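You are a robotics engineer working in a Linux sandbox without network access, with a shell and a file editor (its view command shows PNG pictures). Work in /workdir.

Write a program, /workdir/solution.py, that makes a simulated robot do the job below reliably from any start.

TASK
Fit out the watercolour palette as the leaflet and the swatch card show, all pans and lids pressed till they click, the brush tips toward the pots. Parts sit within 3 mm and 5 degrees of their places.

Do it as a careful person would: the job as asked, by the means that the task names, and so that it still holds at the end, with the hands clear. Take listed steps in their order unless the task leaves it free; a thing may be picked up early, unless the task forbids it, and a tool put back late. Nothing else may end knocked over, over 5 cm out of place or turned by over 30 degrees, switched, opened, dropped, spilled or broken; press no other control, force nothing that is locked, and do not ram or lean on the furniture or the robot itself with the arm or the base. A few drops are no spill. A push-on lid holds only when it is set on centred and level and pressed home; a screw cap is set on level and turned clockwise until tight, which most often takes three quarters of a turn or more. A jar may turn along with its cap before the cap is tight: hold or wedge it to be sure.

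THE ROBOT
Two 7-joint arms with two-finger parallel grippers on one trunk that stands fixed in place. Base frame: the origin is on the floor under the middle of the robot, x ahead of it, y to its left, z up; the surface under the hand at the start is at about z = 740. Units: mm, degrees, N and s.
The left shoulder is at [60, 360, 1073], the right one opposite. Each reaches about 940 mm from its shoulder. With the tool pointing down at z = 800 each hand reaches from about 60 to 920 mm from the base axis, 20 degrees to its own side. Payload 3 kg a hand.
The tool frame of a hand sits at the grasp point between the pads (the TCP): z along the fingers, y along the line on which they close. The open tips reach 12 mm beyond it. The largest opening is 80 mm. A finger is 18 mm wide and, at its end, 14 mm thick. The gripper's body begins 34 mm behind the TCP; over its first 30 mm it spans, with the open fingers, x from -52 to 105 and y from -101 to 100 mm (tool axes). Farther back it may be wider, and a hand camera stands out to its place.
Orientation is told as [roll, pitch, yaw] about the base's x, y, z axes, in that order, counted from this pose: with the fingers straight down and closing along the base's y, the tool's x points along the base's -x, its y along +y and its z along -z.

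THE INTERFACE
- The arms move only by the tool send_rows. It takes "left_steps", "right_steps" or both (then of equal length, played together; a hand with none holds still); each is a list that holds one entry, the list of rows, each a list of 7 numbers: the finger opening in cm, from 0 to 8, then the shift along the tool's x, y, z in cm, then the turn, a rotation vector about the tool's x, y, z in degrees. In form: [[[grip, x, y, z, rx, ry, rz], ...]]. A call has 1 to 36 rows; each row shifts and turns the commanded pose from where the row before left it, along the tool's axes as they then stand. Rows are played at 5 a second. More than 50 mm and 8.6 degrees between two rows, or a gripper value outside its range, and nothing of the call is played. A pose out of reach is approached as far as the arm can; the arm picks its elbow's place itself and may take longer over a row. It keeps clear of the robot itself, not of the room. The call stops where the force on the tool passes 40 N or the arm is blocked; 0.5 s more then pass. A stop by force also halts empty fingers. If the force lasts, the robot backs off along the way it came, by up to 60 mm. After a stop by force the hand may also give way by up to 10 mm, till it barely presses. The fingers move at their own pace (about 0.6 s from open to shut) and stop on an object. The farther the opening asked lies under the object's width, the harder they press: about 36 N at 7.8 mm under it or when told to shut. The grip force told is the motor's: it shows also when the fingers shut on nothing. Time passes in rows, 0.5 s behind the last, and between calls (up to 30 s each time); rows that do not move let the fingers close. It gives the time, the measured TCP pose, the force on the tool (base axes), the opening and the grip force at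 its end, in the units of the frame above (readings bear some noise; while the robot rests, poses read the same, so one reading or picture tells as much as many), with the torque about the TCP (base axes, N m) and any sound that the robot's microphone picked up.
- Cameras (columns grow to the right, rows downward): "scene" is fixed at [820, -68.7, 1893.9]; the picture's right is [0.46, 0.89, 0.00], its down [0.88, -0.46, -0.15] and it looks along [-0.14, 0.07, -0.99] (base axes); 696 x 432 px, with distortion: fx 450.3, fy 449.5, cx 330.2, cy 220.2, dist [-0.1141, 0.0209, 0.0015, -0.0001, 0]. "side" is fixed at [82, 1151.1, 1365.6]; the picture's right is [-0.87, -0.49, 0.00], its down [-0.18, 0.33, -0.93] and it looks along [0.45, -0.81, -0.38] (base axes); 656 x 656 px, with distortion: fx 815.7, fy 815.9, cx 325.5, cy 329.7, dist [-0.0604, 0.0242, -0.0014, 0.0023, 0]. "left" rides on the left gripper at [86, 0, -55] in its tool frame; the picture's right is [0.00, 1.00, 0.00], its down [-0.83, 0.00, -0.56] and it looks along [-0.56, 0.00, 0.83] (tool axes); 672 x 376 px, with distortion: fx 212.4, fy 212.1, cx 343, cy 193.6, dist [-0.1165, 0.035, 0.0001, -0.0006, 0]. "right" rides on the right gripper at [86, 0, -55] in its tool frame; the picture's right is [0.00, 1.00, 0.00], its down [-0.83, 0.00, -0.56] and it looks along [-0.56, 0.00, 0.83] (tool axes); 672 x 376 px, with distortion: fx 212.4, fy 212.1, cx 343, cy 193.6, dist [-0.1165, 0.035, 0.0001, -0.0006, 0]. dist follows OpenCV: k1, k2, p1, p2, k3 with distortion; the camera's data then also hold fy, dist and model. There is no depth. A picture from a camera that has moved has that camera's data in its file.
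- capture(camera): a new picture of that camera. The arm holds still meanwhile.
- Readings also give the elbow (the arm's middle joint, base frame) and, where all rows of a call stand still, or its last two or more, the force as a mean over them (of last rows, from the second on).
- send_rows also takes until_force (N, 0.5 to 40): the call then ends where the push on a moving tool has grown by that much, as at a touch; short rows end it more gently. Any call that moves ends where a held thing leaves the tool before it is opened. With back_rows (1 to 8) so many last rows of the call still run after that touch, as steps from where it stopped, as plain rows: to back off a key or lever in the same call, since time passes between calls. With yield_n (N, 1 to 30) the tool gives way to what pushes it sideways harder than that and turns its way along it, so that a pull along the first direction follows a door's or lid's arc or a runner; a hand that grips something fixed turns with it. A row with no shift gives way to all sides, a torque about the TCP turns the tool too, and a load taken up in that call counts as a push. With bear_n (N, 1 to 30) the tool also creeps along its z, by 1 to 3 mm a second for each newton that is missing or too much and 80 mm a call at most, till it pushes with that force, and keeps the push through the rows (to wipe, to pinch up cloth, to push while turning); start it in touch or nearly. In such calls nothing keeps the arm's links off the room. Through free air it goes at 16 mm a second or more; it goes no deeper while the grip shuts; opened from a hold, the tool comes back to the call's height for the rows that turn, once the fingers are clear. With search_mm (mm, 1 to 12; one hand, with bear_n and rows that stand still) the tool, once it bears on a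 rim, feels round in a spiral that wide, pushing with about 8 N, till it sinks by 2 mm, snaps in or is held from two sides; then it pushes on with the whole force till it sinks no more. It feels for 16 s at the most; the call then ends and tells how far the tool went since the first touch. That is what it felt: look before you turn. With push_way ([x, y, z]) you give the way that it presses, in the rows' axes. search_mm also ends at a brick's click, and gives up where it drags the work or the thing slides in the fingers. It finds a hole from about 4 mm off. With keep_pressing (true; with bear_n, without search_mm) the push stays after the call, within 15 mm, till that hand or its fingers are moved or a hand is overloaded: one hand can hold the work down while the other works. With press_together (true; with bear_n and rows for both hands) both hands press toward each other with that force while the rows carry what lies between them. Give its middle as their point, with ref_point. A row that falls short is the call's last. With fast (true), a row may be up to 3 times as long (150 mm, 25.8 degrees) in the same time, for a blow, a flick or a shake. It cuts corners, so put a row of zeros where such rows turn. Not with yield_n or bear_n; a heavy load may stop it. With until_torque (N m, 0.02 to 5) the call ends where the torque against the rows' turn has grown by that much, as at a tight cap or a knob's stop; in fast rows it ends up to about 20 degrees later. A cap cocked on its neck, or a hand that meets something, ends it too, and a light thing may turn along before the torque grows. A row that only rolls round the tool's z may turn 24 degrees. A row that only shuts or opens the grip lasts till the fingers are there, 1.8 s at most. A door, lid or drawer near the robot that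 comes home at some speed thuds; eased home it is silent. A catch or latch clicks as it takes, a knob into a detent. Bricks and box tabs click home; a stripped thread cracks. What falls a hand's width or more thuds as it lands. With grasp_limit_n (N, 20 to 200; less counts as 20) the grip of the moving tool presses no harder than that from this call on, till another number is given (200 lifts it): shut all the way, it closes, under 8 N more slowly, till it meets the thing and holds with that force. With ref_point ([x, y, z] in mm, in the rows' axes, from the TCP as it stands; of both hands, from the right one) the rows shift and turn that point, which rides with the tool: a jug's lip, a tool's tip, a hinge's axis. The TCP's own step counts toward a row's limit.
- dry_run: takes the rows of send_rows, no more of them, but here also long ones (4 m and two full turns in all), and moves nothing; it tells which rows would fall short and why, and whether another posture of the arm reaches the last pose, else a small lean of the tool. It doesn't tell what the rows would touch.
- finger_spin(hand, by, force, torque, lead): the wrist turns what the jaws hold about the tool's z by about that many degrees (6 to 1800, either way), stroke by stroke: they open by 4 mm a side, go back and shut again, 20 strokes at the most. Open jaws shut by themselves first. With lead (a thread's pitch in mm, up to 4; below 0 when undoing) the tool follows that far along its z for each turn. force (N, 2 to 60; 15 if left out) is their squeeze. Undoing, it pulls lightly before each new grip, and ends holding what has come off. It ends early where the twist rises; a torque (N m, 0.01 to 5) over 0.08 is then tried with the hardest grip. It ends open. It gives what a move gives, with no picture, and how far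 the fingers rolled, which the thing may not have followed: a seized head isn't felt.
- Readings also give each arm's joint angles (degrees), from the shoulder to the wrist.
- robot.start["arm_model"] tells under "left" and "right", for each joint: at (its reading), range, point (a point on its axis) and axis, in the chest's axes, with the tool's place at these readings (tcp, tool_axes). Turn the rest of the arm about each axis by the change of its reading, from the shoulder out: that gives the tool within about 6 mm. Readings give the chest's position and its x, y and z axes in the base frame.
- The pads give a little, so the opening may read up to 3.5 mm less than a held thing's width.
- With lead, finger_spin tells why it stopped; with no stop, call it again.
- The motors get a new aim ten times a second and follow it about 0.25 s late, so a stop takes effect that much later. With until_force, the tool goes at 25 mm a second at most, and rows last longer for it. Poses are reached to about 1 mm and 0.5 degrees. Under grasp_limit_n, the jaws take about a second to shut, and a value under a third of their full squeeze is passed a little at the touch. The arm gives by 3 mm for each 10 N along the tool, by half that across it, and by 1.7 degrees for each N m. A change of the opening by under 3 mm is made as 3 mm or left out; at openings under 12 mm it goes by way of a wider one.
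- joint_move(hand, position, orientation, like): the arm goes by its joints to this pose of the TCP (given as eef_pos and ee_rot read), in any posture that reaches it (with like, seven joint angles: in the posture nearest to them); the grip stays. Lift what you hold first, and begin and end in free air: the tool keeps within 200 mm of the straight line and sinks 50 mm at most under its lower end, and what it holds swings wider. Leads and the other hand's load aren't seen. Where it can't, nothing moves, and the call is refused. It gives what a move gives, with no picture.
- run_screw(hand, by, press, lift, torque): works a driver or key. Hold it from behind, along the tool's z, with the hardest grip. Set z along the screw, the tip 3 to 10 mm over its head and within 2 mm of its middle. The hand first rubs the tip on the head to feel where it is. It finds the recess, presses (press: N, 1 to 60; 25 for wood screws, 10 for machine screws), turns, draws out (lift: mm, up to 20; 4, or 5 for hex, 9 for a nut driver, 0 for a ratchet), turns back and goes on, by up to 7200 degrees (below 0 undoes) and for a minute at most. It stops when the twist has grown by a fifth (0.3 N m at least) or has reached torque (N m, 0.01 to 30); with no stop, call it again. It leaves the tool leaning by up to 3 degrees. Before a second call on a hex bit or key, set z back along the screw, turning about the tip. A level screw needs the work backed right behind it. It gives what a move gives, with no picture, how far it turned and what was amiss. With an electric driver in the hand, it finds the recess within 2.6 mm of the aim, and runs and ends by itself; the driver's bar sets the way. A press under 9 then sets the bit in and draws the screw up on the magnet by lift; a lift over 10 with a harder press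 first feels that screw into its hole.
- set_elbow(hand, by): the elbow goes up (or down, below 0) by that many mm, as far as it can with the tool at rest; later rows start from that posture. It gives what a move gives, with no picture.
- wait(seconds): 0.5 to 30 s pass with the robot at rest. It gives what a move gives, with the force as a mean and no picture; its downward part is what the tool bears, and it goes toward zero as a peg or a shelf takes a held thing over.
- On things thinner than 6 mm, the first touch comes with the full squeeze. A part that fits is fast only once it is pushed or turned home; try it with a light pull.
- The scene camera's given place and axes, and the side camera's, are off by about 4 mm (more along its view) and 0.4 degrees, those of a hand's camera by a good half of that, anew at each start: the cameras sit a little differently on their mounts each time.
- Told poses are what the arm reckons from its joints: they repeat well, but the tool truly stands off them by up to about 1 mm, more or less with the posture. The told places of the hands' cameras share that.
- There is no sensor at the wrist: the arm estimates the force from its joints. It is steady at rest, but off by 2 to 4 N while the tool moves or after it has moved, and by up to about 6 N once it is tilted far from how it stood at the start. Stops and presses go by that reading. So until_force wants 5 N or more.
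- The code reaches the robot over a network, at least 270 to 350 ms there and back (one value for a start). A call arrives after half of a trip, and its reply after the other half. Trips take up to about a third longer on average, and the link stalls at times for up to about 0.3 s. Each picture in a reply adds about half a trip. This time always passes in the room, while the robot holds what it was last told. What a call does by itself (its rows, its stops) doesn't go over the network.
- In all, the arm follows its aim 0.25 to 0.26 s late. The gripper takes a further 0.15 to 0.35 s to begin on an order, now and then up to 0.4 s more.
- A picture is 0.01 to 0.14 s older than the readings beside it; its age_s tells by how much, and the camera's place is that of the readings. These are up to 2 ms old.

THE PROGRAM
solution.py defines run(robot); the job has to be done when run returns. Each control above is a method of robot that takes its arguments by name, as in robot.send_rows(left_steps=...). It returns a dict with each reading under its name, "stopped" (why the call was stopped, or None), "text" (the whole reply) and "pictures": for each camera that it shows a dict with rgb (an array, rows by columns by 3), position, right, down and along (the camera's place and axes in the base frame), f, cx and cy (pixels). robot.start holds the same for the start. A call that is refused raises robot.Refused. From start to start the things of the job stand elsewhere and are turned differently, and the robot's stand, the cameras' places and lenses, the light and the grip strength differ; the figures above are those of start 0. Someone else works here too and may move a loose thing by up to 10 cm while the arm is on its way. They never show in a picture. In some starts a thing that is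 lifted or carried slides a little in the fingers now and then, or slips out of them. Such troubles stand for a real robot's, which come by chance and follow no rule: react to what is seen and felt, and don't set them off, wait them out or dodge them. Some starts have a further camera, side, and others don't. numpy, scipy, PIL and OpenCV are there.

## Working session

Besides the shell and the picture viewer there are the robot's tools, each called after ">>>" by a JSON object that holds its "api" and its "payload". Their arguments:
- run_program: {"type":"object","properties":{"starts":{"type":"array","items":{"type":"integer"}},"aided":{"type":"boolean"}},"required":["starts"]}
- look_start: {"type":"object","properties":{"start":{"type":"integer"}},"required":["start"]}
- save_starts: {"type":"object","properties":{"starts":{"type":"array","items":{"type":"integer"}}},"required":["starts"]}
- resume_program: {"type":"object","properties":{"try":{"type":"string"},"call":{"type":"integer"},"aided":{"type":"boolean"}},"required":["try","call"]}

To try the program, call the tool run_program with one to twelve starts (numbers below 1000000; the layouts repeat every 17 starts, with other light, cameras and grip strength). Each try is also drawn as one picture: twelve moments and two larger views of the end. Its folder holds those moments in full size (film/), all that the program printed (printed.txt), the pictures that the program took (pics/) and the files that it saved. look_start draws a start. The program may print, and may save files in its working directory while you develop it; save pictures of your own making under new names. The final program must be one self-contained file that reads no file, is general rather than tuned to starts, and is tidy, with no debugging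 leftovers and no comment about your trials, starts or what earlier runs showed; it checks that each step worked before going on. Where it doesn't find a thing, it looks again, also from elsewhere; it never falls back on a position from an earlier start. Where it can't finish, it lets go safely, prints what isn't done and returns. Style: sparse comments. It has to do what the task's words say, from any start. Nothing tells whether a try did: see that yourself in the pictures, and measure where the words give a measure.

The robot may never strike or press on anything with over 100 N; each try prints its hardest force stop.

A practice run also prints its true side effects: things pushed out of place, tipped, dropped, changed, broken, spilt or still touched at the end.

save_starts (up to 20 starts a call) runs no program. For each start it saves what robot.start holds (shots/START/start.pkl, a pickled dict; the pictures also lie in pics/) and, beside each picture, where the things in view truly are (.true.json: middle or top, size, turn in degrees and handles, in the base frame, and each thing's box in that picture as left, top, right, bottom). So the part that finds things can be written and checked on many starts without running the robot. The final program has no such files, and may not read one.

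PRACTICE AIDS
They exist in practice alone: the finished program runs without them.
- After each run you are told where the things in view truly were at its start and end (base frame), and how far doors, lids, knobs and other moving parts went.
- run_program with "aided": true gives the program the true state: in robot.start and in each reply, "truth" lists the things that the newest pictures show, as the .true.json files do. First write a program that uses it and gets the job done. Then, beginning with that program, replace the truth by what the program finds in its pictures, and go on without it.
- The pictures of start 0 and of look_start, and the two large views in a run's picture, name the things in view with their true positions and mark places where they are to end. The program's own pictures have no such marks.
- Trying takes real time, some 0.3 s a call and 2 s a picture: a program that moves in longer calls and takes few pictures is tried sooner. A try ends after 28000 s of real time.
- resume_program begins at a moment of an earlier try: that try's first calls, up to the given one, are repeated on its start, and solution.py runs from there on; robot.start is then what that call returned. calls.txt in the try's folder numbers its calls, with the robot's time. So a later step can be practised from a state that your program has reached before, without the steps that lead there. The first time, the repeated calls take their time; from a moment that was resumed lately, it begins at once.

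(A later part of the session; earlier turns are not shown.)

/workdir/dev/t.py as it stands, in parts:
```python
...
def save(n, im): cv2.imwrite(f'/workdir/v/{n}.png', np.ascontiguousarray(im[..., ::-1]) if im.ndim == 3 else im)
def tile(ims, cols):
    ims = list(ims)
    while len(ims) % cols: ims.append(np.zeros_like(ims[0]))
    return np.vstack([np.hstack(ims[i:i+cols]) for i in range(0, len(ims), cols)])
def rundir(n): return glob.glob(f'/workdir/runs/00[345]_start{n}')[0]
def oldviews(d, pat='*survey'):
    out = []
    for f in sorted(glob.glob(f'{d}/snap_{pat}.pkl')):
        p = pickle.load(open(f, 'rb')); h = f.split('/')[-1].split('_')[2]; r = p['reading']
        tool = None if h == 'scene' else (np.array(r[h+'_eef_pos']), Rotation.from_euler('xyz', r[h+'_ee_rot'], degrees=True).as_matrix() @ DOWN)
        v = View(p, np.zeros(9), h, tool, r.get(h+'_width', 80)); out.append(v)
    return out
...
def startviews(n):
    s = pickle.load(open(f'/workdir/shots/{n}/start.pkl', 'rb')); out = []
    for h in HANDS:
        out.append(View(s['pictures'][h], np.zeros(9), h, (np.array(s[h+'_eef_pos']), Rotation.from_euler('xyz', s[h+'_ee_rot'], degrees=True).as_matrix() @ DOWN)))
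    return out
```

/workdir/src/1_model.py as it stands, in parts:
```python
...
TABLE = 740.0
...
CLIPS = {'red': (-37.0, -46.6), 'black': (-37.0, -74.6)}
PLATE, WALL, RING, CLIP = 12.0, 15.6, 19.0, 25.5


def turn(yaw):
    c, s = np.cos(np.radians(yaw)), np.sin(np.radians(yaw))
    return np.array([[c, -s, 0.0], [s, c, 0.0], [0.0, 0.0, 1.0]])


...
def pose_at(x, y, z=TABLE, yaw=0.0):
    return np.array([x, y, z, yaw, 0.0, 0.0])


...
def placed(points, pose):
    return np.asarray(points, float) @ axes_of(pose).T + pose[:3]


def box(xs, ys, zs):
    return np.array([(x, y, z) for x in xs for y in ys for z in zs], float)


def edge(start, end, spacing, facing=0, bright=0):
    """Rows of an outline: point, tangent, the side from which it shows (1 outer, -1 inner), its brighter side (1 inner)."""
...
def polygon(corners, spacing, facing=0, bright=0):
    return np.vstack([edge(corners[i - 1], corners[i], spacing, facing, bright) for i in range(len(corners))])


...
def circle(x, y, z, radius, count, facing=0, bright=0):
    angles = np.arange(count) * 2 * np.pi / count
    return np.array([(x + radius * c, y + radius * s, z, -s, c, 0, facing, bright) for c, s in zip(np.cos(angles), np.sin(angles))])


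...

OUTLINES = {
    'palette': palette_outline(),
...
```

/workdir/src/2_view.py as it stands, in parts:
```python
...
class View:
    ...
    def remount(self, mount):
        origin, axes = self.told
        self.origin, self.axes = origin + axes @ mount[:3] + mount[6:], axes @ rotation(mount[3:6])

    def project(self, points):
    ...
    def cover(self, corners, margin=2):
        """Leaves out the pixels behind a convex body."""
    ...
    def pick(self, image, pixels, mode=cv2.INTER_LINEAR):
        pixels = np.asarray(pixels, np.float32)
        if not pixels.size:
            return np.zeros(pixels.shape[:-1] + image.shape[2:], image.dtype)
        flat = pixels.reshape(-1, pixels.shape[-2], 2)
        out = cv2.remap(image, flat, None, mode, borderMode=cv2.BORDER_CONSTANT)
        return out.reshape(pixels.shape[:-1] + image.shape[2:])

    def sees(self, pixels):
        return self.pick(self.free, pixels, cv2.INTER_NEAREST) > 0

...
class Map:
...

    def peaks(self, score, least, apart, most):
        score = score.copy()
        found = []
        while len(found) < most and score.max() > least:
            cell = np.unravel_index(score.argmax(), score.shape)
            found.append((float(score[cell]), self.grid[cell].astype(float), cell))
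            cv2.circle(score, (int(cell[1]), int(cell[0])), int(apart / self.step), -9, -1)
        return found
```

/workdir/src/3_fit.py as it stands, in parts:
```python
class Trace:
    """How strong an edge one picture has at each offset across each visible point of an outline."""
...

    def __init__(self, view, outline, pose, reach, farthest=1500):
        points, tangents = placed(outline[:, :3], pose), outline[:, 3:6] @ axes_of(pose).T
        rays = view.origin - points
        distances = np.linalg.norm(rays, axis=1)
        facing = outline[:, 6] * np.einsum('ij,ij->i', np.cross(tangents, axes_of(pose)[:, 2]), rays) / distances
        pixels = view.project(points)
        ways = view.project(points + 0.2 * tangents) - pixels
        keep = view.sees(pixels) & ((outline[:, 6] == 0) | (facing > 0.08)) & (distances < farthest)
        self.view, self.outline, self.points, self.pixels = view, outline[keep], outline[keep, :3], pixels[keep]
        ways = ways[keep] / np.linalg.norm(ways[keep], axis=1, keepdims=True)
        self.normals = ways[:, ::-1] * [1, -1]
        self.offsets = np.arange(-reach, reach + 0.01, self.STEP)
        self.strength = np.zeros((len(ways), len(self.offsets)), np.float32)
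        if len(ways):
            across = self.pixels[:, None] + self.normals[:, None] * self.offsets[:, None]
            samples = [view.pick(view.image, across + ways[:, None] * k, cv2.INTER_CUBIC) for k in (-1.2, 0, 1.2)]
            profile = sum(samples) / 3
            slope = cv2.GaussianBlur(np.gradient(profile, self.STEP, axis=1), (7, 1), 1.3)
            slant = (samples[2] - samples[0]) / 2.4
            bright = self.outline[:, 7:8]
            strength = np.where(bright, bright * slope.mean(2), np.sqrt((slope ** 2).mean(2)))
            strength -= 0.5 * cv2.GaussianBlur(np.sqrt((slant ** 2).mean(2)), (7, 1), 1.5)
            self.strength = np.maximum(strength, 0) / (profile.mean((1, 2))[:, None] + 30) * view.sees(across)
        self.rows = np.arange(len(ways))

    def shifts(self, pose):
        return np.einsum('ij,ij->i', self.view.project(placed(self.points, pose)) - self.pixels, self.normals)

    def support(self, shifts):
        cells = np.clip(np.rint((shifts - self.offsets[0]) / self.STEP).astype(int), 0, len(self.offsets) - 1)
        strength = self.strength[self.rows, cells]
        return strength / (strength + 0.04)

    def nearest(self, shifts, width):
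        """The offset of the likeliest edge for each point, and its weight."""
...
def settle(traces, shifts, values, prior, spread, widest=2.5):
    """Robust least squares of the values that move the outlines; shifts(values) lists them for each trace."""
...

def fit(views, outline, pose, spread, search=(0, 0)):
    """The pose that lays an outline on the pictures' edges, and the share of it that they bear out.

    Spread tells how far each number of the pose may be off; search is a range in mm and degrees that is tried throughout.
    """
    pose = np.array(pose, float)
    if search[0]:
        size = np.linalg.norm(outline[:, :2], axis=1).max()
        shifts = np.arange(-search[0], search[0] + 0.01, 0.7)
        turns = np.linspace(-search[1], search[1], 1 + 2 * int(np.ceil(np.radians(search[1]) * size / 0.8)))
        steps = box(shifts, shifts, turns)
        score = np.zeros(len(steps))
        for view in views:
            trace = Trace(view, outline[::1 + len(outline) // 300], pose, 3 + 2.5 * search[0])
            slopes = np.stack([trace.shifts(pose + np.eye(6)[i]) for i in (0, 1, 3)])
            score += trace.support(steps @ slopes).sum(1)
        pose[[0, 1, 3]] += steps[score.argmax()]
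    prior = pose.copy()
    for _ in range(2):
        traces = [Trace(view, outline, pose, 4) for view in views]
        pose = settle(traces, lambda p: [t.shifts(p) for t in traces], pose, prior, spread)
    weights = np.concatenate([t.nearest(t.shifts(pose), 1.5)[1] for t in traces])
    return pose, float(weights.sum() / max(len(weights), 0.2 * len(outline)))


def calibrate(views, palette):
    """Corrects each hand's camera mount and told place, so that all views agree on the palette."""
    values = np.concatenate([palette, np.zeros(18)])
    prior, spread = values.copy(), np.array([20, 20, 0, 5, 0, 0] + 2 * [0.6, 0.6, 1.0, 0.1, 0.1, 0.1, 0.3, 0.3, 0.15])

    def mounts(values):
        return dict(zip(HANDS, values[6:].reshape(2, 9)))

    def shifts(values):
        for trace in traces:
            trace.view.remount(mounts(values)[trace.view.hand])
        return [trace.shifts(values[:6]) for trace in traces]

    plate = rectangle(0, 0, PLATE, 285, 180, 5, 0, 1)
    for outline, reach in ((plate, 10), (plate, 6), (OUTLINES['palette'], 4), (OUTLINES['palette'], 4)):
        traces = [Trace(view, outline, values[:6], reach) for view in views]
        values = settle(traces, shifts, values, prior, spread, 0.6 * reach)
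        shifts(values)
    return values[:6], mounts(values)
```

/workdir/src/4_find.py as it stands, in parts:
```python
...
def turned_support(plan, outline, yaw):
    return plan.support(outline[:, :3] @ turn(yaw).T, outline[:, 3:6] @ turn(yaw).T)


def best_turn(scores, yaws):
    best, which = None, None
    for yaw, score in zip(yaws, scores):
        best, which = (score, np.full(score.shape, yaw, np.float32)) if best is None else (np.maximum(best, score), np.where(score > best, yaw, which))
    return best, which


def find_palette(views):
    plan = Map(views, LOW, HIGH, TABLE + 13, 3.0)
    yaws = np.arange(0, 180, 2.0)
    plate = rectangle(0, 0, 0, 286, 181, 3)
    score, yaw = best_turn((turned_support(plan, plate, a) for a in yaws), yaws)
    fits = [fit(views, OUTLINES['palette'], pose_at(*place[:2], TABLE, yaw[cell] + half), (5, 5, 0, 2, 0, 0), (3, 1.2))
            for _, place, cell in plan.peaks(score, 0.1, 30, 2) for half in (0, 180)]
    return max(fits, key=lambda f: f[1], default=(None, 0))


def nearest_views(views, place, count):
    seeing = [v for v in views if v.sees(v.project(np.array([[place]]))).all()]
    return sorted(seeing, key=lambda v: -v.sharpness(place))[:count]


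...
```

View /workdir/v/a.png

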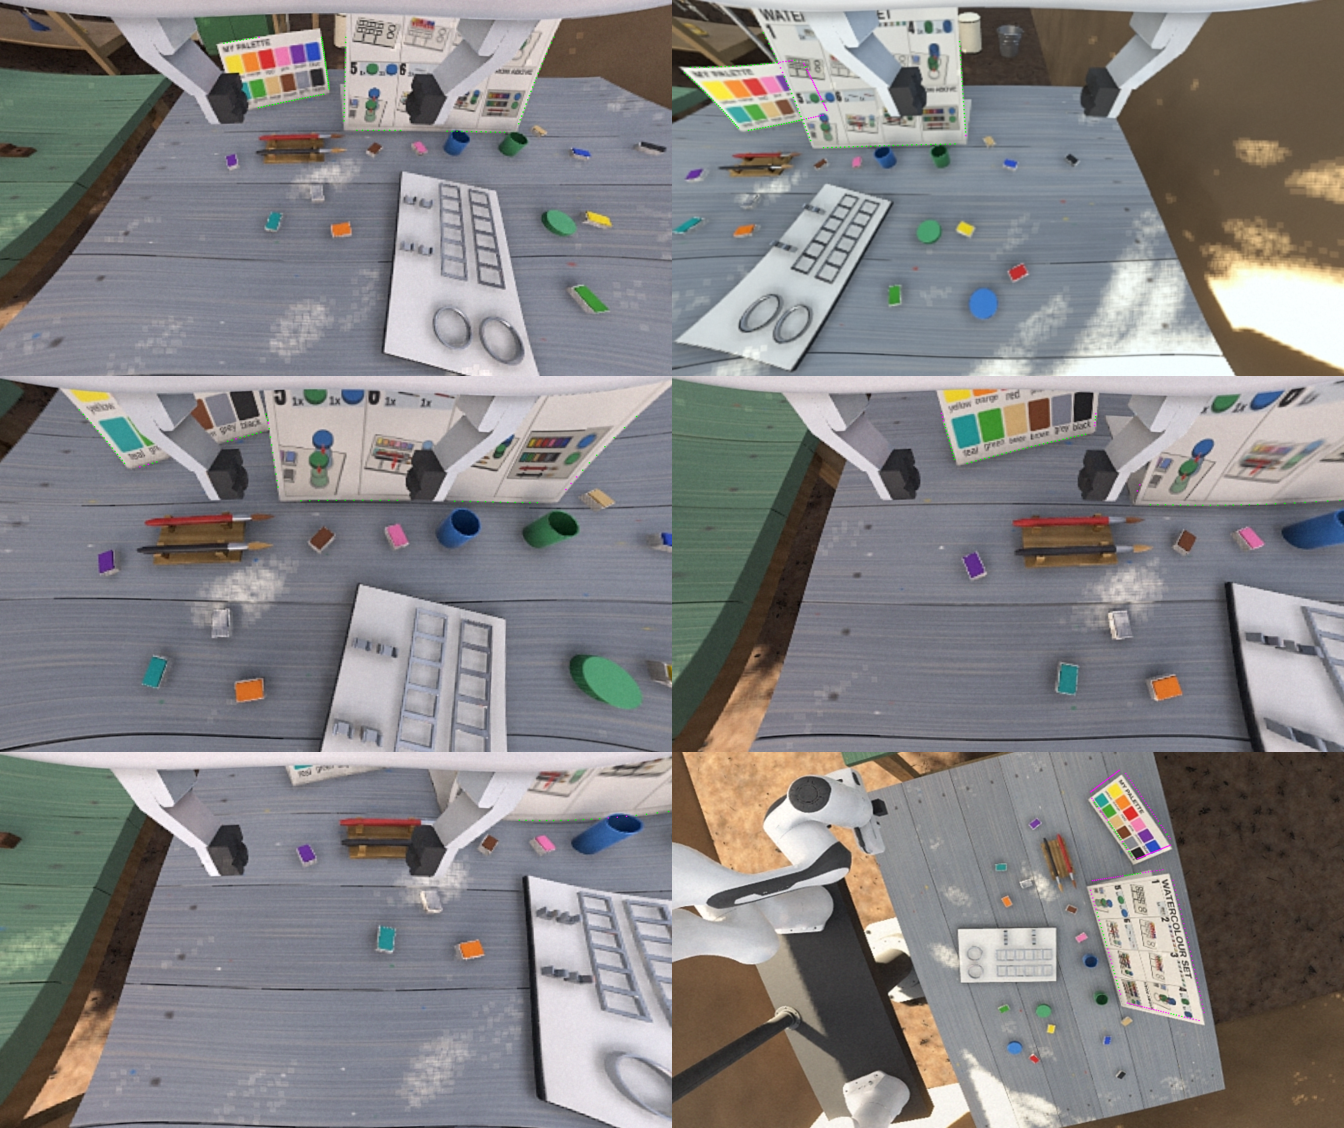

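```bash
cd /workdir; python - <<'E'
s=open('/workdir/src/1_model.py').read()
s=s.replace("""PLATE, WALL, RING, CLIP = 12.0, 15.6, 19.0, 25.5
""","""PLATE, WALL, RING, CLIP = 12.0, 15.6, 19.0, 25.5
STANDS = {'leaflet': (424.0, 301.0), 'card': (244.0, 154.0)}
SLOPE = np.array([np.sin(0.5), 0.0, np.cos(0.5)])
""")
s=s.replace("""OUTLINES = {""","""def stand_corners(width, length):
    return np.array([(0, side * width / 2, 2) + SLOPE * up * length for side, up in ((1, 0), (-1, 0), (-1, 1), (1, 1))])


OUTLINES = {""")
open('/workdir/src/1_model.py','w').write(s)
s=open('/workdir/src/3_fit.py').read()
a=s.index('def fit('); b=s.index('def calibrate')
s=s[:a]+'''def fit(views, outline, pose, spread, search=None):
    """The pose that lays an outline on the pictures' edges, and the share of it that they bear out, the poorer way.

    Spread tells how far each number of the pose may be off. Search is a range along the thing's x and y, and of its yaw,
    that is tried throughout.
    """
    pose = np.array(pose, float)
    if search:
        size = np.linalg.norm(outline[:, :2], axis=1).max()
        fine = max(0.7, max(search[:2]) / 12)
        steps = box(*(np.linspace(-r, r, 1 + 2 * int(np.ceil(r * k / fine))) for r, k in zip(search, (1, 1, np.radians(size)))))
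        steps[:, :2] = steps[:, :2] @ turn(pose[3])[:2, :2].T
        score = np.zeros(len(steps))
        for view in views:
            pixels = view.focal[0] / np.linalg.norm(view.origin - pose[:3]) * (max(search[:2]) + np.radians(size * search[2]))
            trace = Trace(view, outline[::1 + len(outline) // 300], pose, 3 + round(pixels))
            slopes = np.stack([trace.shifts(pose + np.eye(6)[i]) for i in (0, 1, 3)])
            score += trace.support(steps @ slopes).sum(1)
        pose[[0, 1, 3]] += steps[score.argmax()]
    prior = pose.copy()
    for _ in range(2):
        traces = [Trace(view, outline, pose, 4) for view in views]
        pose = settle(traces, lambda p: [t.shifts(p) for t in traces], pose, prior, spread)
    weights = np.concatenate([t.nearest(t.shifts(pose), 1.5)[1] for t in traces])
    lengthwise = np.abs(np.concatenate([t.outline[:, 4] for t in traces])) < 0.7
    return pose, min(float(weights[way].sum()) / max(way.sum(), 12) for way in (lengthwise, ~lengthwise))


'''+s[b:]
s=s.replace(" & (distances < farthest)","").replace(", farthest=1500","").replace("""        distances = np.linalg.norm(rays, axis=1)
""","").replace("rays) / distances","rays) / np.linalg.norm(rays, axis=1)")
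open('/workdir/src/3_fit.py','w').write(s)
s=open('/workdir/src/4_find.py').read()
s=s.replace("(3, 1.2))","(3, 3, 1.2))")
s=s.replace("def nearest_views",'''def find_stands(views):
    """Each stand by its lower edge, borne out by the rest of its rim; the leaflet may hide a part of the card."""
    plan = Map(views, (700, -800), (1150, 800), TABLE + 2, 3.0)
    yaws = np.arange(-45, 45.1, 1.5)
    stands = {}
    for name, (width, length) in STANDS.items():
        foot = edge((0, -0.58 * width, 0), (0, 0.58 * width, 0), 3)
        beyond = np.vstack([edge((0, s * width / 2, 0), (0, s * (width / 2 + 60), 0), 3) for s in (-1, 1)])
        score, yaw = best_turn((turned_support(plan, foot, a) - 0.4 * turned_support(plan, beyond, a) for a in yaws), yaws)
        rim = polygon(stand_corners(width, length), length / 20, 0, 1)
        fits = [fit(views, rim, pose_at(*place[:2], TABLE, yaw[cell]), (5, 9, 0, 2, 0, 0), (5, 24, 1))
                for _, place, cell in plan.peaks(score, 0.05, 22, 16)]
        pose, share = max(fits, key=lambda f: f[1], default=(None, 0))
        stands[name] = pose, share, sorted(f[1] for f in fits if np.linalg.norm(f[0][:2]-pose[:2]) > 15)[-2:]
        for view in views:
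            view.cover(placed(stand_corners(width, length), pose))
    return stands


def nearest_views''')
open('/workdir/src/4_find.py','w').write(s)
E
cat > /tmp/a.py <<'E'
exec(open('/workdir/dev/t.py').read())
D=pickle.load(open('/workdir/dev/cal.pkl','rb')); ims=[]; ST={}
for n in range(17):
    V=oldviews(rundir(n))[:12]+startviews(n)
    for v in V: v.remount(D[n][1][v.hand])
    t=time.time(); S=find_stands(V); ST[n]={k:v[0] for k,v in S.items()}
    print(n,*[(k,p[[0,1,3]].round(),round(q,2),np.array(r)) for k,(p,q,r) in S.items()],'%.1f'%(time.time()-t))
    sc=oldviews(rundir(n),'*clear')[0]; im=sc.rgb.copy()
    for k,(p,q,r) in S.items(): cv2.polylines(im,[sc.project(placed(stand_corners(*STANDS[k]),p)).round().astype(int)],True,(255,0,255),1)
    ims.append(cv2.getRectSubPix(im,(260,260),tuple(map(float,sc.project(np.array([950,100,850]))))))
save('a',tile(ims,5)); pickle.dump(ST,open('/workdir/dev/stands.pkl','wb'))
E
python /tmp/a.py
```

```text
0 ('leaflet', array([806.,  -1.,  -1.]), np.float64(0.56), array([0.24, 0.25])) ('card', array([833., 369.,  -8.]), np.float64(0.54), array([0.13, 0.3 ])) 4.7
1 ('leaflet', array([853., -14.,  10.]), np.float64(0.63), array([0.16, 0.37])) ('card', array([847., 409.,  20.]), np.float64(0.69), array([0.11, 0.15])) 4.9
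2 ('leaflet', array([906., -37.,  -1.]), np.float64(0.61), array([0.15, 0.16])) ('card', array([775.,  93.,  -1.]), np.float64(0.11), array([0.11, 0.11])) 4.9
3 ('leaflet', array([785., 311.,   3.]), np.float64(0.17), array([0.14, 0.14])) ('card', array([780., 461.,  -5.]), np.float64(0.15), array([0.13, 0.15])) 4.9
4 ('leaflet', array([793., -54.,   4.]), np.float64(0.57), array([0.15, 0.16])) ('card', array([798., 383.,   1.]), np.float64(0.6), array([0.12, 0.41])) 5.0
5 ('leaflet', array([872., -15.,   1.]), np.float64(0.65), array([0.15, 0.17])) ('card', array([868., 369.,   0.]), np.float64(0.12), array([0.1 , 0.11])) 4.7
6 ('leaflet', array([ 841., -395.,   -1.]), np.float64(0.16), array([0.15, 0.16])) ('card', array([ 834., -243.,   -5.]), np.float64(0.15), array([0.12, 0.13])) 4.8
7 ('leaflet', array([841., 307.,   2.]), np.float64(0.2), array([0.13, 0.14])) ('card', array([835., 454.,   1.]), np.float64(0.26), array([0.16, 0.23])) 4.7
8 ('leaflet', array([784.,   5.,  -3.]), np.float64(0.56), array([0.15, 0.15])) ('card', array([741., 342.,  -8.]), np.float64(0.14), array([0.1 , 0.11])) 4.9
9 ('leaflet', array([816., 486.,   5.]), np.float64(0.39), array([0.15, 0.16])) ('card', array([829.,  51.,   5.]), np.float64(0.2), array([0.11, 0.12])) 4.6
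10 ('leaflet', array([839., -60.,   2.]), np.float64(0.65), array([0.27, 0.32])) ('card', array([843., 305.,   4.]), np.float64(0.58), array([0.24, 0.36])) 4.6
11 ('leaflet', array([886., -33.,  -1.]), np.float64(0.67), array([0.15, 0.16])) ('card', array([787., 246., -13.]), np.float64(0.13), array([0.11, 0.12])) 4.9
12 ('leaflet', array([ 775., -106.,    4.]), np.float64(0.68), array([0.25, 0.26])) ('card', array([861., 321., -29.]), np.float64(0.65), array([0.1 , 0.16])) 4.7
13 ('leaflet', array([810.,  -4.,   3.]), np.float64(0.48), array([0.16, 0.21])) ('card', array([783., 166.,   2.]), np.float64(0.12), array([0.1 , 0.11])) 4.7
14 ('leaflet', array([796., -40.,  -9.]), np.float64(0.49), array([0.4, 0.4])) ('card', array([811., 341.,   3.]), np.float64(0.53), array([0.09, 0.29])) 4.4
15 ('leaflet', array([ 739., -363.,   -0.]), np.float64(0.15), array([0.15, 0.15])) ('card', array([ 733., -450.,   -4.]), np.float64(0.25), array([0.16, 0.18])) 4.5
16 ('leaflet', array([862.,  57.,  -2.]), np.float64(0.58), array([0.16, 0.17])) ('card', array([869., 431.,  12.]), np.float64(0.76), array([0.3 , 0.54])) 4.3
```

View /workdir/v/a.png

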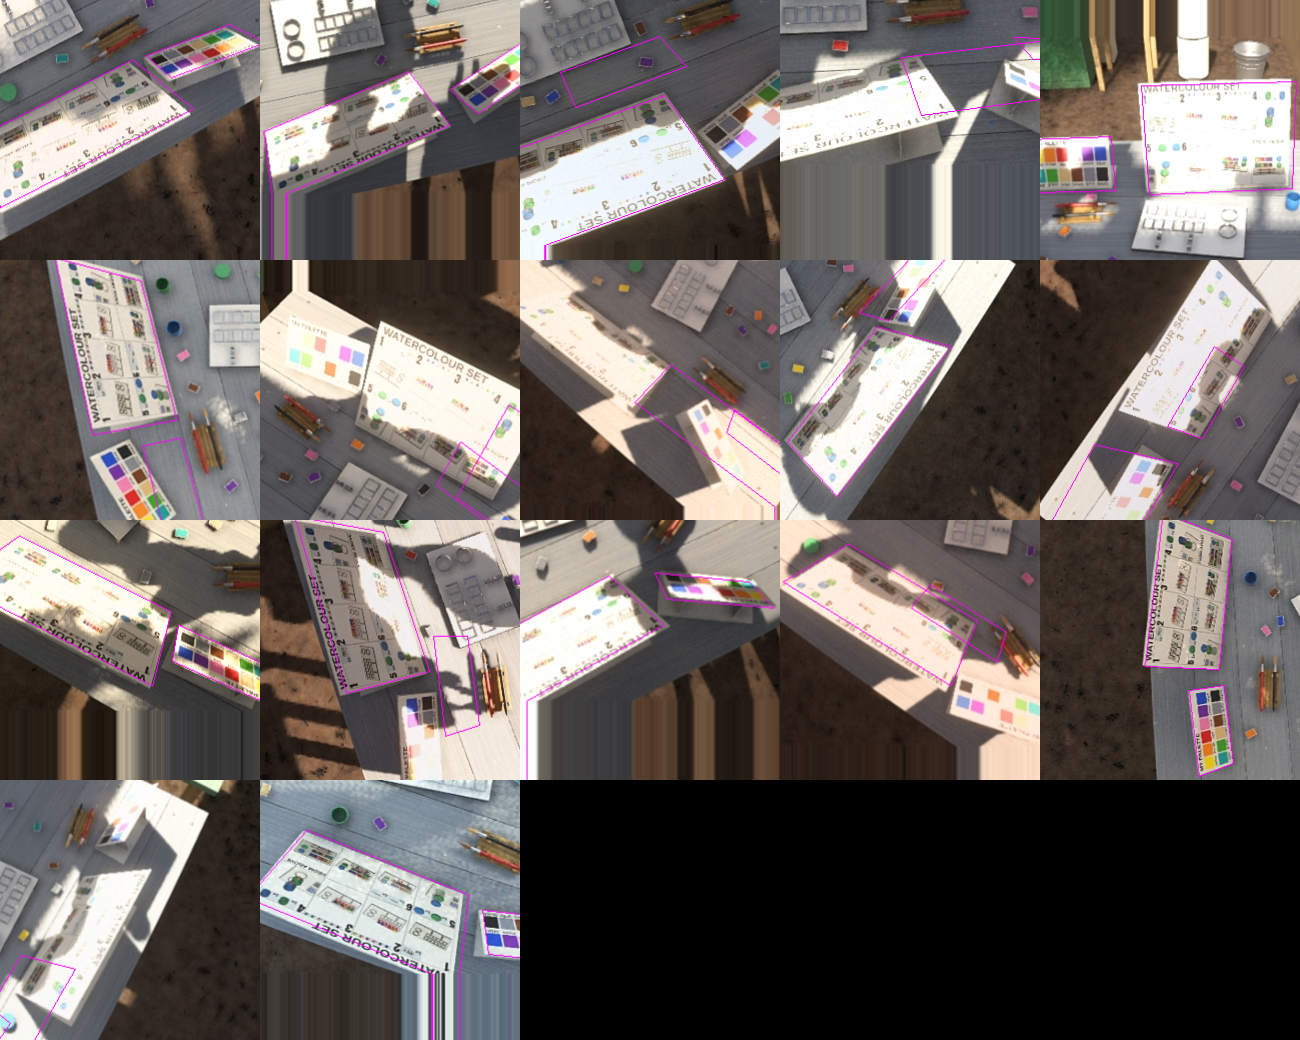

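```bash
cd /workdir; cat >> dev/t.py <<'E'
def rectify(views, pose, w, L, res=0.5, pad=10):
    Y, S_ = np.meshgrid(np.arange(w/2+pad, -w/2-pad, -res), np.arange(L+pad, -pad, -res))
    P = placed(np.stack([0*Y, Y, 0*Y+2], -1)+S_[..., None]*SLOPE, pose); acc = 0; ws = 1e-9
    nrm = turn(pose[3]) @ [-np.cos(.5), 0, np.sin(.5)]
    for v in views:
        px = v.project(P); d = v.origin-P; k = (v.focal[0]*np.maximum(d@nrm, 0)/(d**2).sum(-1))**6*v.sees(px)
        acc = acc+v.pick(v.image, px, cv2.INTER_CUBIC)*k[..., None]; ws = ws+k
    return np.clip(acc/ws[..., None], 0, 255).astype(np.uint8)
E
cat > /tmp/a.py <<'E'
exec(open('/workdir/dev/t.py').read())
D=pickle.load(open('/workdir/dev/cal.pkl','rb')); ST=pickle.load(open('/workdir/dev/stands.pkl','rb')); ims=[]
for n in (14,16):
    V=oldviews(rundir(n))[:12]+startviews(n)
    for v in V: v.remount(D[n][1][v.hand])
    im=rectify(V,ST[n]['card'],244,154).copy()
    for k in range(0,160,10): cv2.line(im,(0,int((164-k)*2)),(8 if k%50 else 20,int((164-k)*2)),(255,0,0))
    for k in range(-120,130,10): cv2.line(im,(int((132-k)*2),0),(int((132-k)*2),8 if k%50 else 20),(255,0,0))
    ims.append(im)
save('a',np.hstack(ims))
E
python /tmp/a.py
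```

```text
(no output)
```

View /workdir/v/a.png

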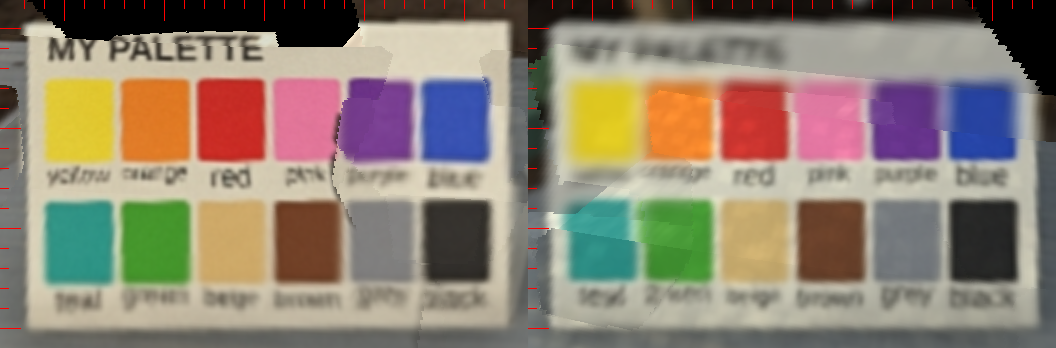

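```bash
cd /workdir; python - <<'E'
s=open('/workdir/src/4_find.py').read()
a=s.index('def find_stands'); b=s.index('def nearest_views')
s=s[:a]+'''def contrast_pairs(name):
    """Pairs of points in a stand's face, across and up; the first of a pair lies on white paper, the second beside it."""
    width, length = STANDS[name]
    pairs = [((y, up + 6 * way), (y, up - 8 * way)) for y in np.linspace(-0.46, 0.46, 9) * width for up, way in ((0, 1), (length, -1))]
    pairs += [((side * (width / 2 - 5), up), (side * (width / 2 + 8), up)) for side in (-1, 1) for up in np.linspace(0.1, 0.9, 7) * length]
    if name == 'card':
        pairs += [((y, up + 7 * way), (y, up - 9 * way)) for y in 37.8 * (np.arange(6) - 2.5) for up, way in ((22.5, -1), (63.5, 1), (124.5, 1))]
    pairs = np.array(pairs)
    return pairs[..., :1] * [0, 1, 0] + pairs[..., 1:] * SLOPE + 2 * UP


def find_stand(views, name):
    step, rim = 5.0, 50
    xs, ys = np.arange(700 - step * rim, 1080 + step * rim, step), np.arange(-500 - step * rim, 700 + step * rim, step)
    pairs = contrast_pairs(name)
    whites = [np.where(v.free, cv2.GaussianBlur(v.log.min(2), (0, 0), 0.8), np.nan) for v in views]
    layers = {}
    for z in np.unique(pairs[..., 2]):
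        grid = np.stack(np.meshgrid(xs, ys, [TABLE + z], indexing='ij'), -1)[:, :, 0]
        pixels = [v.project(grid) for v in views]
        layers[z] = np.stack([np.where(v.sees(p), v.pick(w, p), np.nan) for v, w, p in zip(views, whites, pixels)])

    def seen(point):
        i, j = np.rint(point[:2] / step).astype(int) + rim
        return layers[point[2]][:, i:i + len(xs) - 2 * rim, j:j + len(ys) - 2 * rim]

    def contrast(yaw):
        return sum(np.nansum(np.clip(seen(a) - seen(b), -0.25, 0.25), 0) for a, b in pairs @ turn(yaw).T)

    yaws = np.arange(-40, 41, 2.0)
    score, yaw = best_turn(map(contrast, yaws), yaws)
    i, j = np.unravel_index(score.argmax(), score.shape)
    global DBG; DBG = score
    pose = pose_at(xs[i + rim], ys[j + rim], TABLE, yaw[i, j])
    return pose, score[i, j] / len(pairs) / len(views) / 0.25


'''+s[b:]
open('/workdir/src/4_find.py','w').write(s)
E
cat > /tmp/a.py <<'E'
exec(open('/workdir/dev/t.py').read())
D=pickle.load(open('/workdir/dev/cal.pkl','rb')); ims=[]; ST={}
for n in range(17):
    V=oldviews(rundir(n))[:12]+startviews(n)
    for v in V: v.remount(D[n][1][v.hand])
    sc=oldviews(rundir(n),'*clear')[0]
    U=[sc]+V[12:]+V[4:8]; t=time.time(); ST[n]={}; txt=[]
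    for k in STANDS:
        p,q=find_stand(U,k); i,j=np.unravel_index(DBG.argmax(),DBG.shape); b=DBG.max(); DBG[max(0,i-6):i+7,max(0,j-8):j+9]=0
        p2,q2=fit(V[4:],polygon(stand_corners(*STANDS[k]),6,0,1),p,(5,5,0,2,0,0),(6,6,1.5))
        ST[n][k]=p2; txt.append((p[[0,1,3]],(p2-p)[[0,1,3]].round(),'%.2f %.2f %.2f'%(q,DBG.max()/b,q2)))
        for v in U+V: v.cover(placed(stand_corners(*STANDS[k]),p))
    print(n,*txt[0],*txt[1],'%.1f'%(time.time()-t))
    im=sc.rgb.copy()
    for k,p in ST[n].items(): cv2.polylines(im,[sc.project(placed(stand_corners(*STANDS[k]),p)).round().astype(int)],True,(255,0,255),1)
    ims.append(cv2.getRectSubPix(im,(260,260),tuple(map(float,sc.project(np.array([950,170,850]))))))
save('a',tile(ims,5)); pickle.dump(ST,open('/workdir/dev/stands.pkl','wb'))
E
python /tmp/a.py
```

```text
Traceback (most recent call last):
  File "/tmp/a.py", line 9, in <module>
    p,q=find_stand(U,k); i,j=np.unravel_index(DBG.argmax(),DBG.shape); b=DBG.max(); DBG[max(0,i-6):i+7,max(0,j-8):j+9]=0
        ~~~~~~~~~~^^^^^
  File "/workdir/src/4_find.py", line 55, in find_stand
    score, yaw = best_turn(map(contrast, yaws), yaws)
                 ~~~~~~~~~^^^^^^^^^^^^^^^^^^^^^^^^^^^
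  File "/workdir/src/4_find.py", line 10, in best_turn
    for yaw, score in zip(yaws, scores):
                      ~~~^^^^^^^^^^^^^^
  File "/workdir/src/4_find.py", line 52, in contrast
    return sum(np.nansum(np.clip(seen(a) - seen(b), -0.25, 0.25), 0) for a, b in pairs @ turn(yaw).T)
  File "/workdir/src/4_find.py", line 52, in <genexpr>
    return sum(np.nansum(np.clip(seen(a) - seen(b), -0.25, 0.25), 0) for a, b in pairs @ turn(yaw).T)
                                 ~~~~~~~~^~~~~~~~~
ValueError: operands could not be broadcast together with shapes (7,76,240) (7,76,0) 
```

View /workdir/v/a.png

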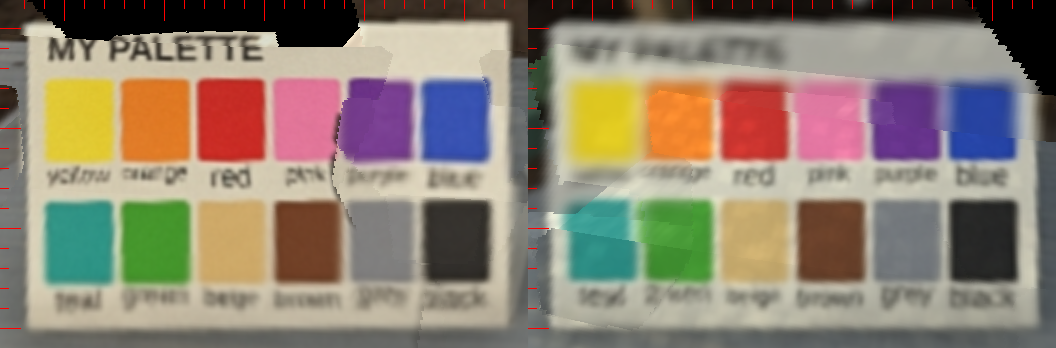

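```bash
cd /workdir; sed -i 's/step, rim = 5.0, 50/step, rim = 5.0, 56/' src/4_find.py; python /tmp/a.py
```

```text
0 [810.  -5.   0.] [-4.  3. -1.] 0.37 0.63 0.55 [835. 370.  -8.] [-2. -1.  0.] 0.37 0.74 0.54 2.2
1 [855.  -5.   8.] [-2. -9.  2.] 0.28 0.73 0.65 [845. 405.  20.] [ 2.  4. -0.] 0.41 0.65 0.69 2.1
2 [905. -35.   0.] [ 1. -2. -1.] 0.29 0.70 0.59 [985. 330.  14.] [ 7. -1.  2.] 0.24 0.62 0.67 1.9
3 [840. -65.  10.] [-5.  1.  1.] 0.25 0.90 0.52 [ 725. -115.    0.] [ 0. -3. -0.] 0.18 0.91 0.10 2.0
4 [795. -50.   4.] [-2. -4. -0.] 0.30 0.64 0.55 [800. 385.   0.] [-2. -3.  1.] 0.41 0.70 0.59 2.0
5 [870. -15.   0.] [2. 0. 1.] 0.34 0.67 0.65 [970. 330.  20.] [ 6. 12. -1.] 0.28 0.74 0.85 2.0
6 [875. -60.   4.] [-5. -2.  0.] 0.26 0.81 0.46 [735.  35.   2.] [-3. -3.  2.] 0.19 0.91 0.11 2.0
7 [ 865. -110.    2.] [ 1. -3.  1.] 0.25 0.85 0.44 [910. 355. -24.] [ 2.  2. -0.] 0.31 0.70 0.68 1.9
8 [785.   0.  -2.] [-1.  5. -1.] 0.33 0.78 0.56 [780. 355.   4.] [4. 2. 1.] 0.28 0.71 0.54 2.1
9 [840. -40.   6.] [-3.  0. -1.] 0.34 0.66 0.59 [830. 400.   4.] [-7. -3.  1.] 0.29 0.64 0.61 2.0
10 [845. -55.   2.] [-6. -5.  0.] 0.28 0.75 0.66 [845. 300.   4.] [-2.  5. -0.] 0.30 0.73 0.57 2.0
11 [880. -30.  -2.] [ 6. -3.  1.] 0.23 0.85 0.66 [925. 355. -18.] [-9. -5.  1.] 0.22 0.68 0.70 2.0
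12 [ 775. -105.    4.] [ 0. -1.  0.] 0.30 0.75 0.67 [850. 310. -30.] [11. 11.  0.] 0.26 0.85 0.66 2.1
13 [810. -10.   6.] [-0.  6. -3.] 0.26 0.83 0.47 [910. 360.  16.] [-9. -1. -0.] 0.18 0.77 0.59 2.1
14 [800. -45.  -8.] [-4.  5. -1.] 0.37 0.70 0.49 [810. 340.   2.] [1. 1. 1.] 0.42 0.69 0.54 1.9
15 [780. -45.  -2.] [-4. -2.  1.] 0.31 0.78 0.45 [770. 395.  -2.] [-5. -2.  0.] 0.25 0.72 0.39 2.2
16 [865.  50.  -2.] [-3.  7. -0.] 0.30 0.70 0.59 [870. 425.  12.] [-1.  6.  0.] 0.36 0.80 0.72 1.9
```

```bash
cd /workdir; python - <<'E'
s=open('/workdir/src/4_find.py').read()
a=s.index('    yaws = np.arange(-40, 41, 2.0)'); b=s.index('def nearest_views')
s=s[:a]+'''    yaws = np.arange(-40, 41, 2.0)
    score, yaw = best_turn(map(contrast, yaws), yaws)
    outline = polygon(stand_corners(*STANDS[name]), 6, 0, 1)
    by_hand = [v for v in views if v.hand]
    fits = [fit(by_hand, outline, pose_at(xs[i + rim], ys[j + rim], TABLE, yaw[i, j]), (5, 5, 0, 2, 0, 0), (9, 12, 2))
            for i, j in peaks(score, 0, 8, 10)]
    global DBG; DBG = [f[1] for f in fits]
    return max(fits, key=lambda f: f[1], default=(None, 0))


'''+s[b:]
s=s.replace("-0.25, 0.25)","-0.12, 0.12)")
s=s.replace("""def find_palette""","""def peaks(score, least, apart, most):
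    score = np.array(score, np.float32)
    cells = []
    while len(cells) < most and score.max() > least:
        cells.append(np.unravel_index(score.argmax(), score.shape))
        cv2.circle(score, (int(cells[-1][1]), int(cells[-1][0])), apart, least - 1, -1)
    return cells


def find_palette""")
s=s.replace("pose_at(*place[:2], TABLE, yaw[cell] + half)","pose_at(*plan.grid[cell][:2], TABLE, yaw[cell] + half)").replace("for _, place, cell in plan.peaks(score, 0.1, 30, 2)","for cell in peaks(score, 0.1, 10, 2)")
open('/workdir/src/4_find.py','w').write(s)
s=open('/workdir/src/2_view.py').read()
s=s[:s.index("    def peaks(")]+"\n"
open('/workdir/src/2_view.py','w').write(s)
E
cat > /tmp/a.py <<'E'
exec(open('/workdir/dev/t.py').read())
D=pickle.load(open('/workdir/dev/cal.pkl','rb')); ims=[]; ST={}; L=[]
for n in range(17):
    V=oldviews(rundir(n))[:12]+startviews(n)
    for v in V: v.remount(D[n][1][v.hand])
    sc=oldviews(rundir(n),'*clear')[0]; sc.hand=None
    U=[sc]+V[12:]+V[4:8]; t=time.time(); ST[n]={}; txt=[]
    for k in STANDS:
        p,q=find_stand(U,k); ST[n][k]=p; txt+=[p[[0,1,3]].round(),np.array(DBG[:10])*100//1]
        L.append(rectify(V+[sc],p,*STANDS[k],res=.5 if k=='leaflet' else 1.2,pad=0))
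        for v in U+V: v.cover(placed(stand_corners(*STANDS[k]),p))
    print(n,*txt,'%.1f'%(time.time()-t))
save('a',tile(L[1::2],6)); save('b',tile([l[330:,430:] for l in L[::2]],4)); pickle.dump(ST,open('/workdir/dev/stands.pkl','wb'))
E
python /tmp/a.py
```

```text
0 [806.  -2.  -1.] [65. 31. 10. 23. 30. 20. 20. 11. 37. 22.] [834. 369.  -8.] [61. 39. 32. 46. 38. 39. 35. 47. 23. 28.] 4.3
1 [853. -13.  10.] [71. 10. 24. 18. 10. 15.  9. 10. 22. 11.] [847. 409.  19.] [80. 26. 15. 18. 23.  8.  9.  7. 10. 22.] 4.0
2 [906. -36.  -1.] [63. 17. 11. 18. 11.  4. 12. 32.  8. 10.] [992. 329.  16.] [72. 41. 10. 10.  8. 11. 23. 13. 12.  5.] 3.7
3 [835. -64.  11.] [58. 15. 13. 10. 11.  8.  8. 10.  6. 17.] [ 781. -503.    1.] [11.  9. 10.  5.  7. 14. 14. 10.  5.  7.] 3.7
4 [793. -54.   4.] [54. 25. 14. 14. 12. 16. 17. 44. 10. 10.] [798. 383.   0.] [67. 47. 10. 31. 20. 26. 18. 10. 10. 10.] 3.7
5 [872. -15.   1.] [70. 23. 17. 13. 15. 30.  5. 10. 12. 10.] [975. 343.  19.] [89. 44. 32. 11. 41. 68.  8. 40.  9.  6.] 3.7
6 [869. -62.   4.] [51. 19.  8. 16. 11.  7. 10. 10. 16. 17.] [915. 307.  10.] [11. 52.  8. 10. 10. 11. 12. 11.  9. 34.] 3.8
7 [ 866. -113.    3.] [63.  7.  8. 12.  7.  9.  9. 16. 22. 12.] [911. 357. -24.] [76.  7. 31. 12. 14.  3.  7.  7. 12.  8.] 3.8
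8 [784.   4.  -3.] [60. 15. 21. 30.  9. 15. 13. 16.  5. 13.] [784. 357.   4.] [66. 36. 13. 16.  8. 25.  6.  6. 16. 11.] 4.1
9 [836. -40.   5.] [56. 24.  6.  9. 15. 12. 13.  9.  8.  6.] [823. 396.   5.] [66. 30.  3.  5.  9.  6. 10. 14.  8. 23.] 3.9
10 [839. -61.   3.] [70. 18. 22.  9. 13. 25. 29. 14. 33. 11.] [843. 305.   4.] [72. 40. 48. 51. 53. 41. 22. 50. 21. 17.] 3.8
11 [885. -33.  -1.] [74.  7. 12. 26. 12. 12. 12. 24. 14. 16.] [916. 350. -17.] [70.  4.  6. 13. 18. 28. 11.  6. 14. 11.] 4.0
12 [ 775. -106.    4.] [69. 27. 19. 10. 11. 16. 11. 13. 13. 12.] [860. 321. -30.] [69. 47. 14. 47. 23. 13. 18.  8.  6.  3.] 4.3
13 [810.  -4.   4.] [49. 15.  9. 21. 15. 17.  9. 12. 13. 13.] [901. 359.  16.] [68. 23.  9.  8.  6.  8.  8. 10. 10.  6.] 3.9
14 [796. -41.  -9.] [54. 15. 18. 33. 44. 30. 21. 12. 12. 23.] [811. 341.   3.] [71. 37. 16. 41. 45. 31. 18.  9. 35. 23.] 3.8
15 [776. -47.  -1.] [52. 17. 15. 13. 14.  7. 20.  8.  9.  9.] [765. 393.  -2.] [46.  3.  8.  4. 28.  6.  7.  9.  6.  5.] 4.2
16 [862.  56.  -2.] [75. 21. 20. 11. 11. 10. 20. 10. 20. 18.] [868. 431.  12.] [81. 45. 34. 40. 65. 34. 43. 17. 37. 35.] 3.9
```

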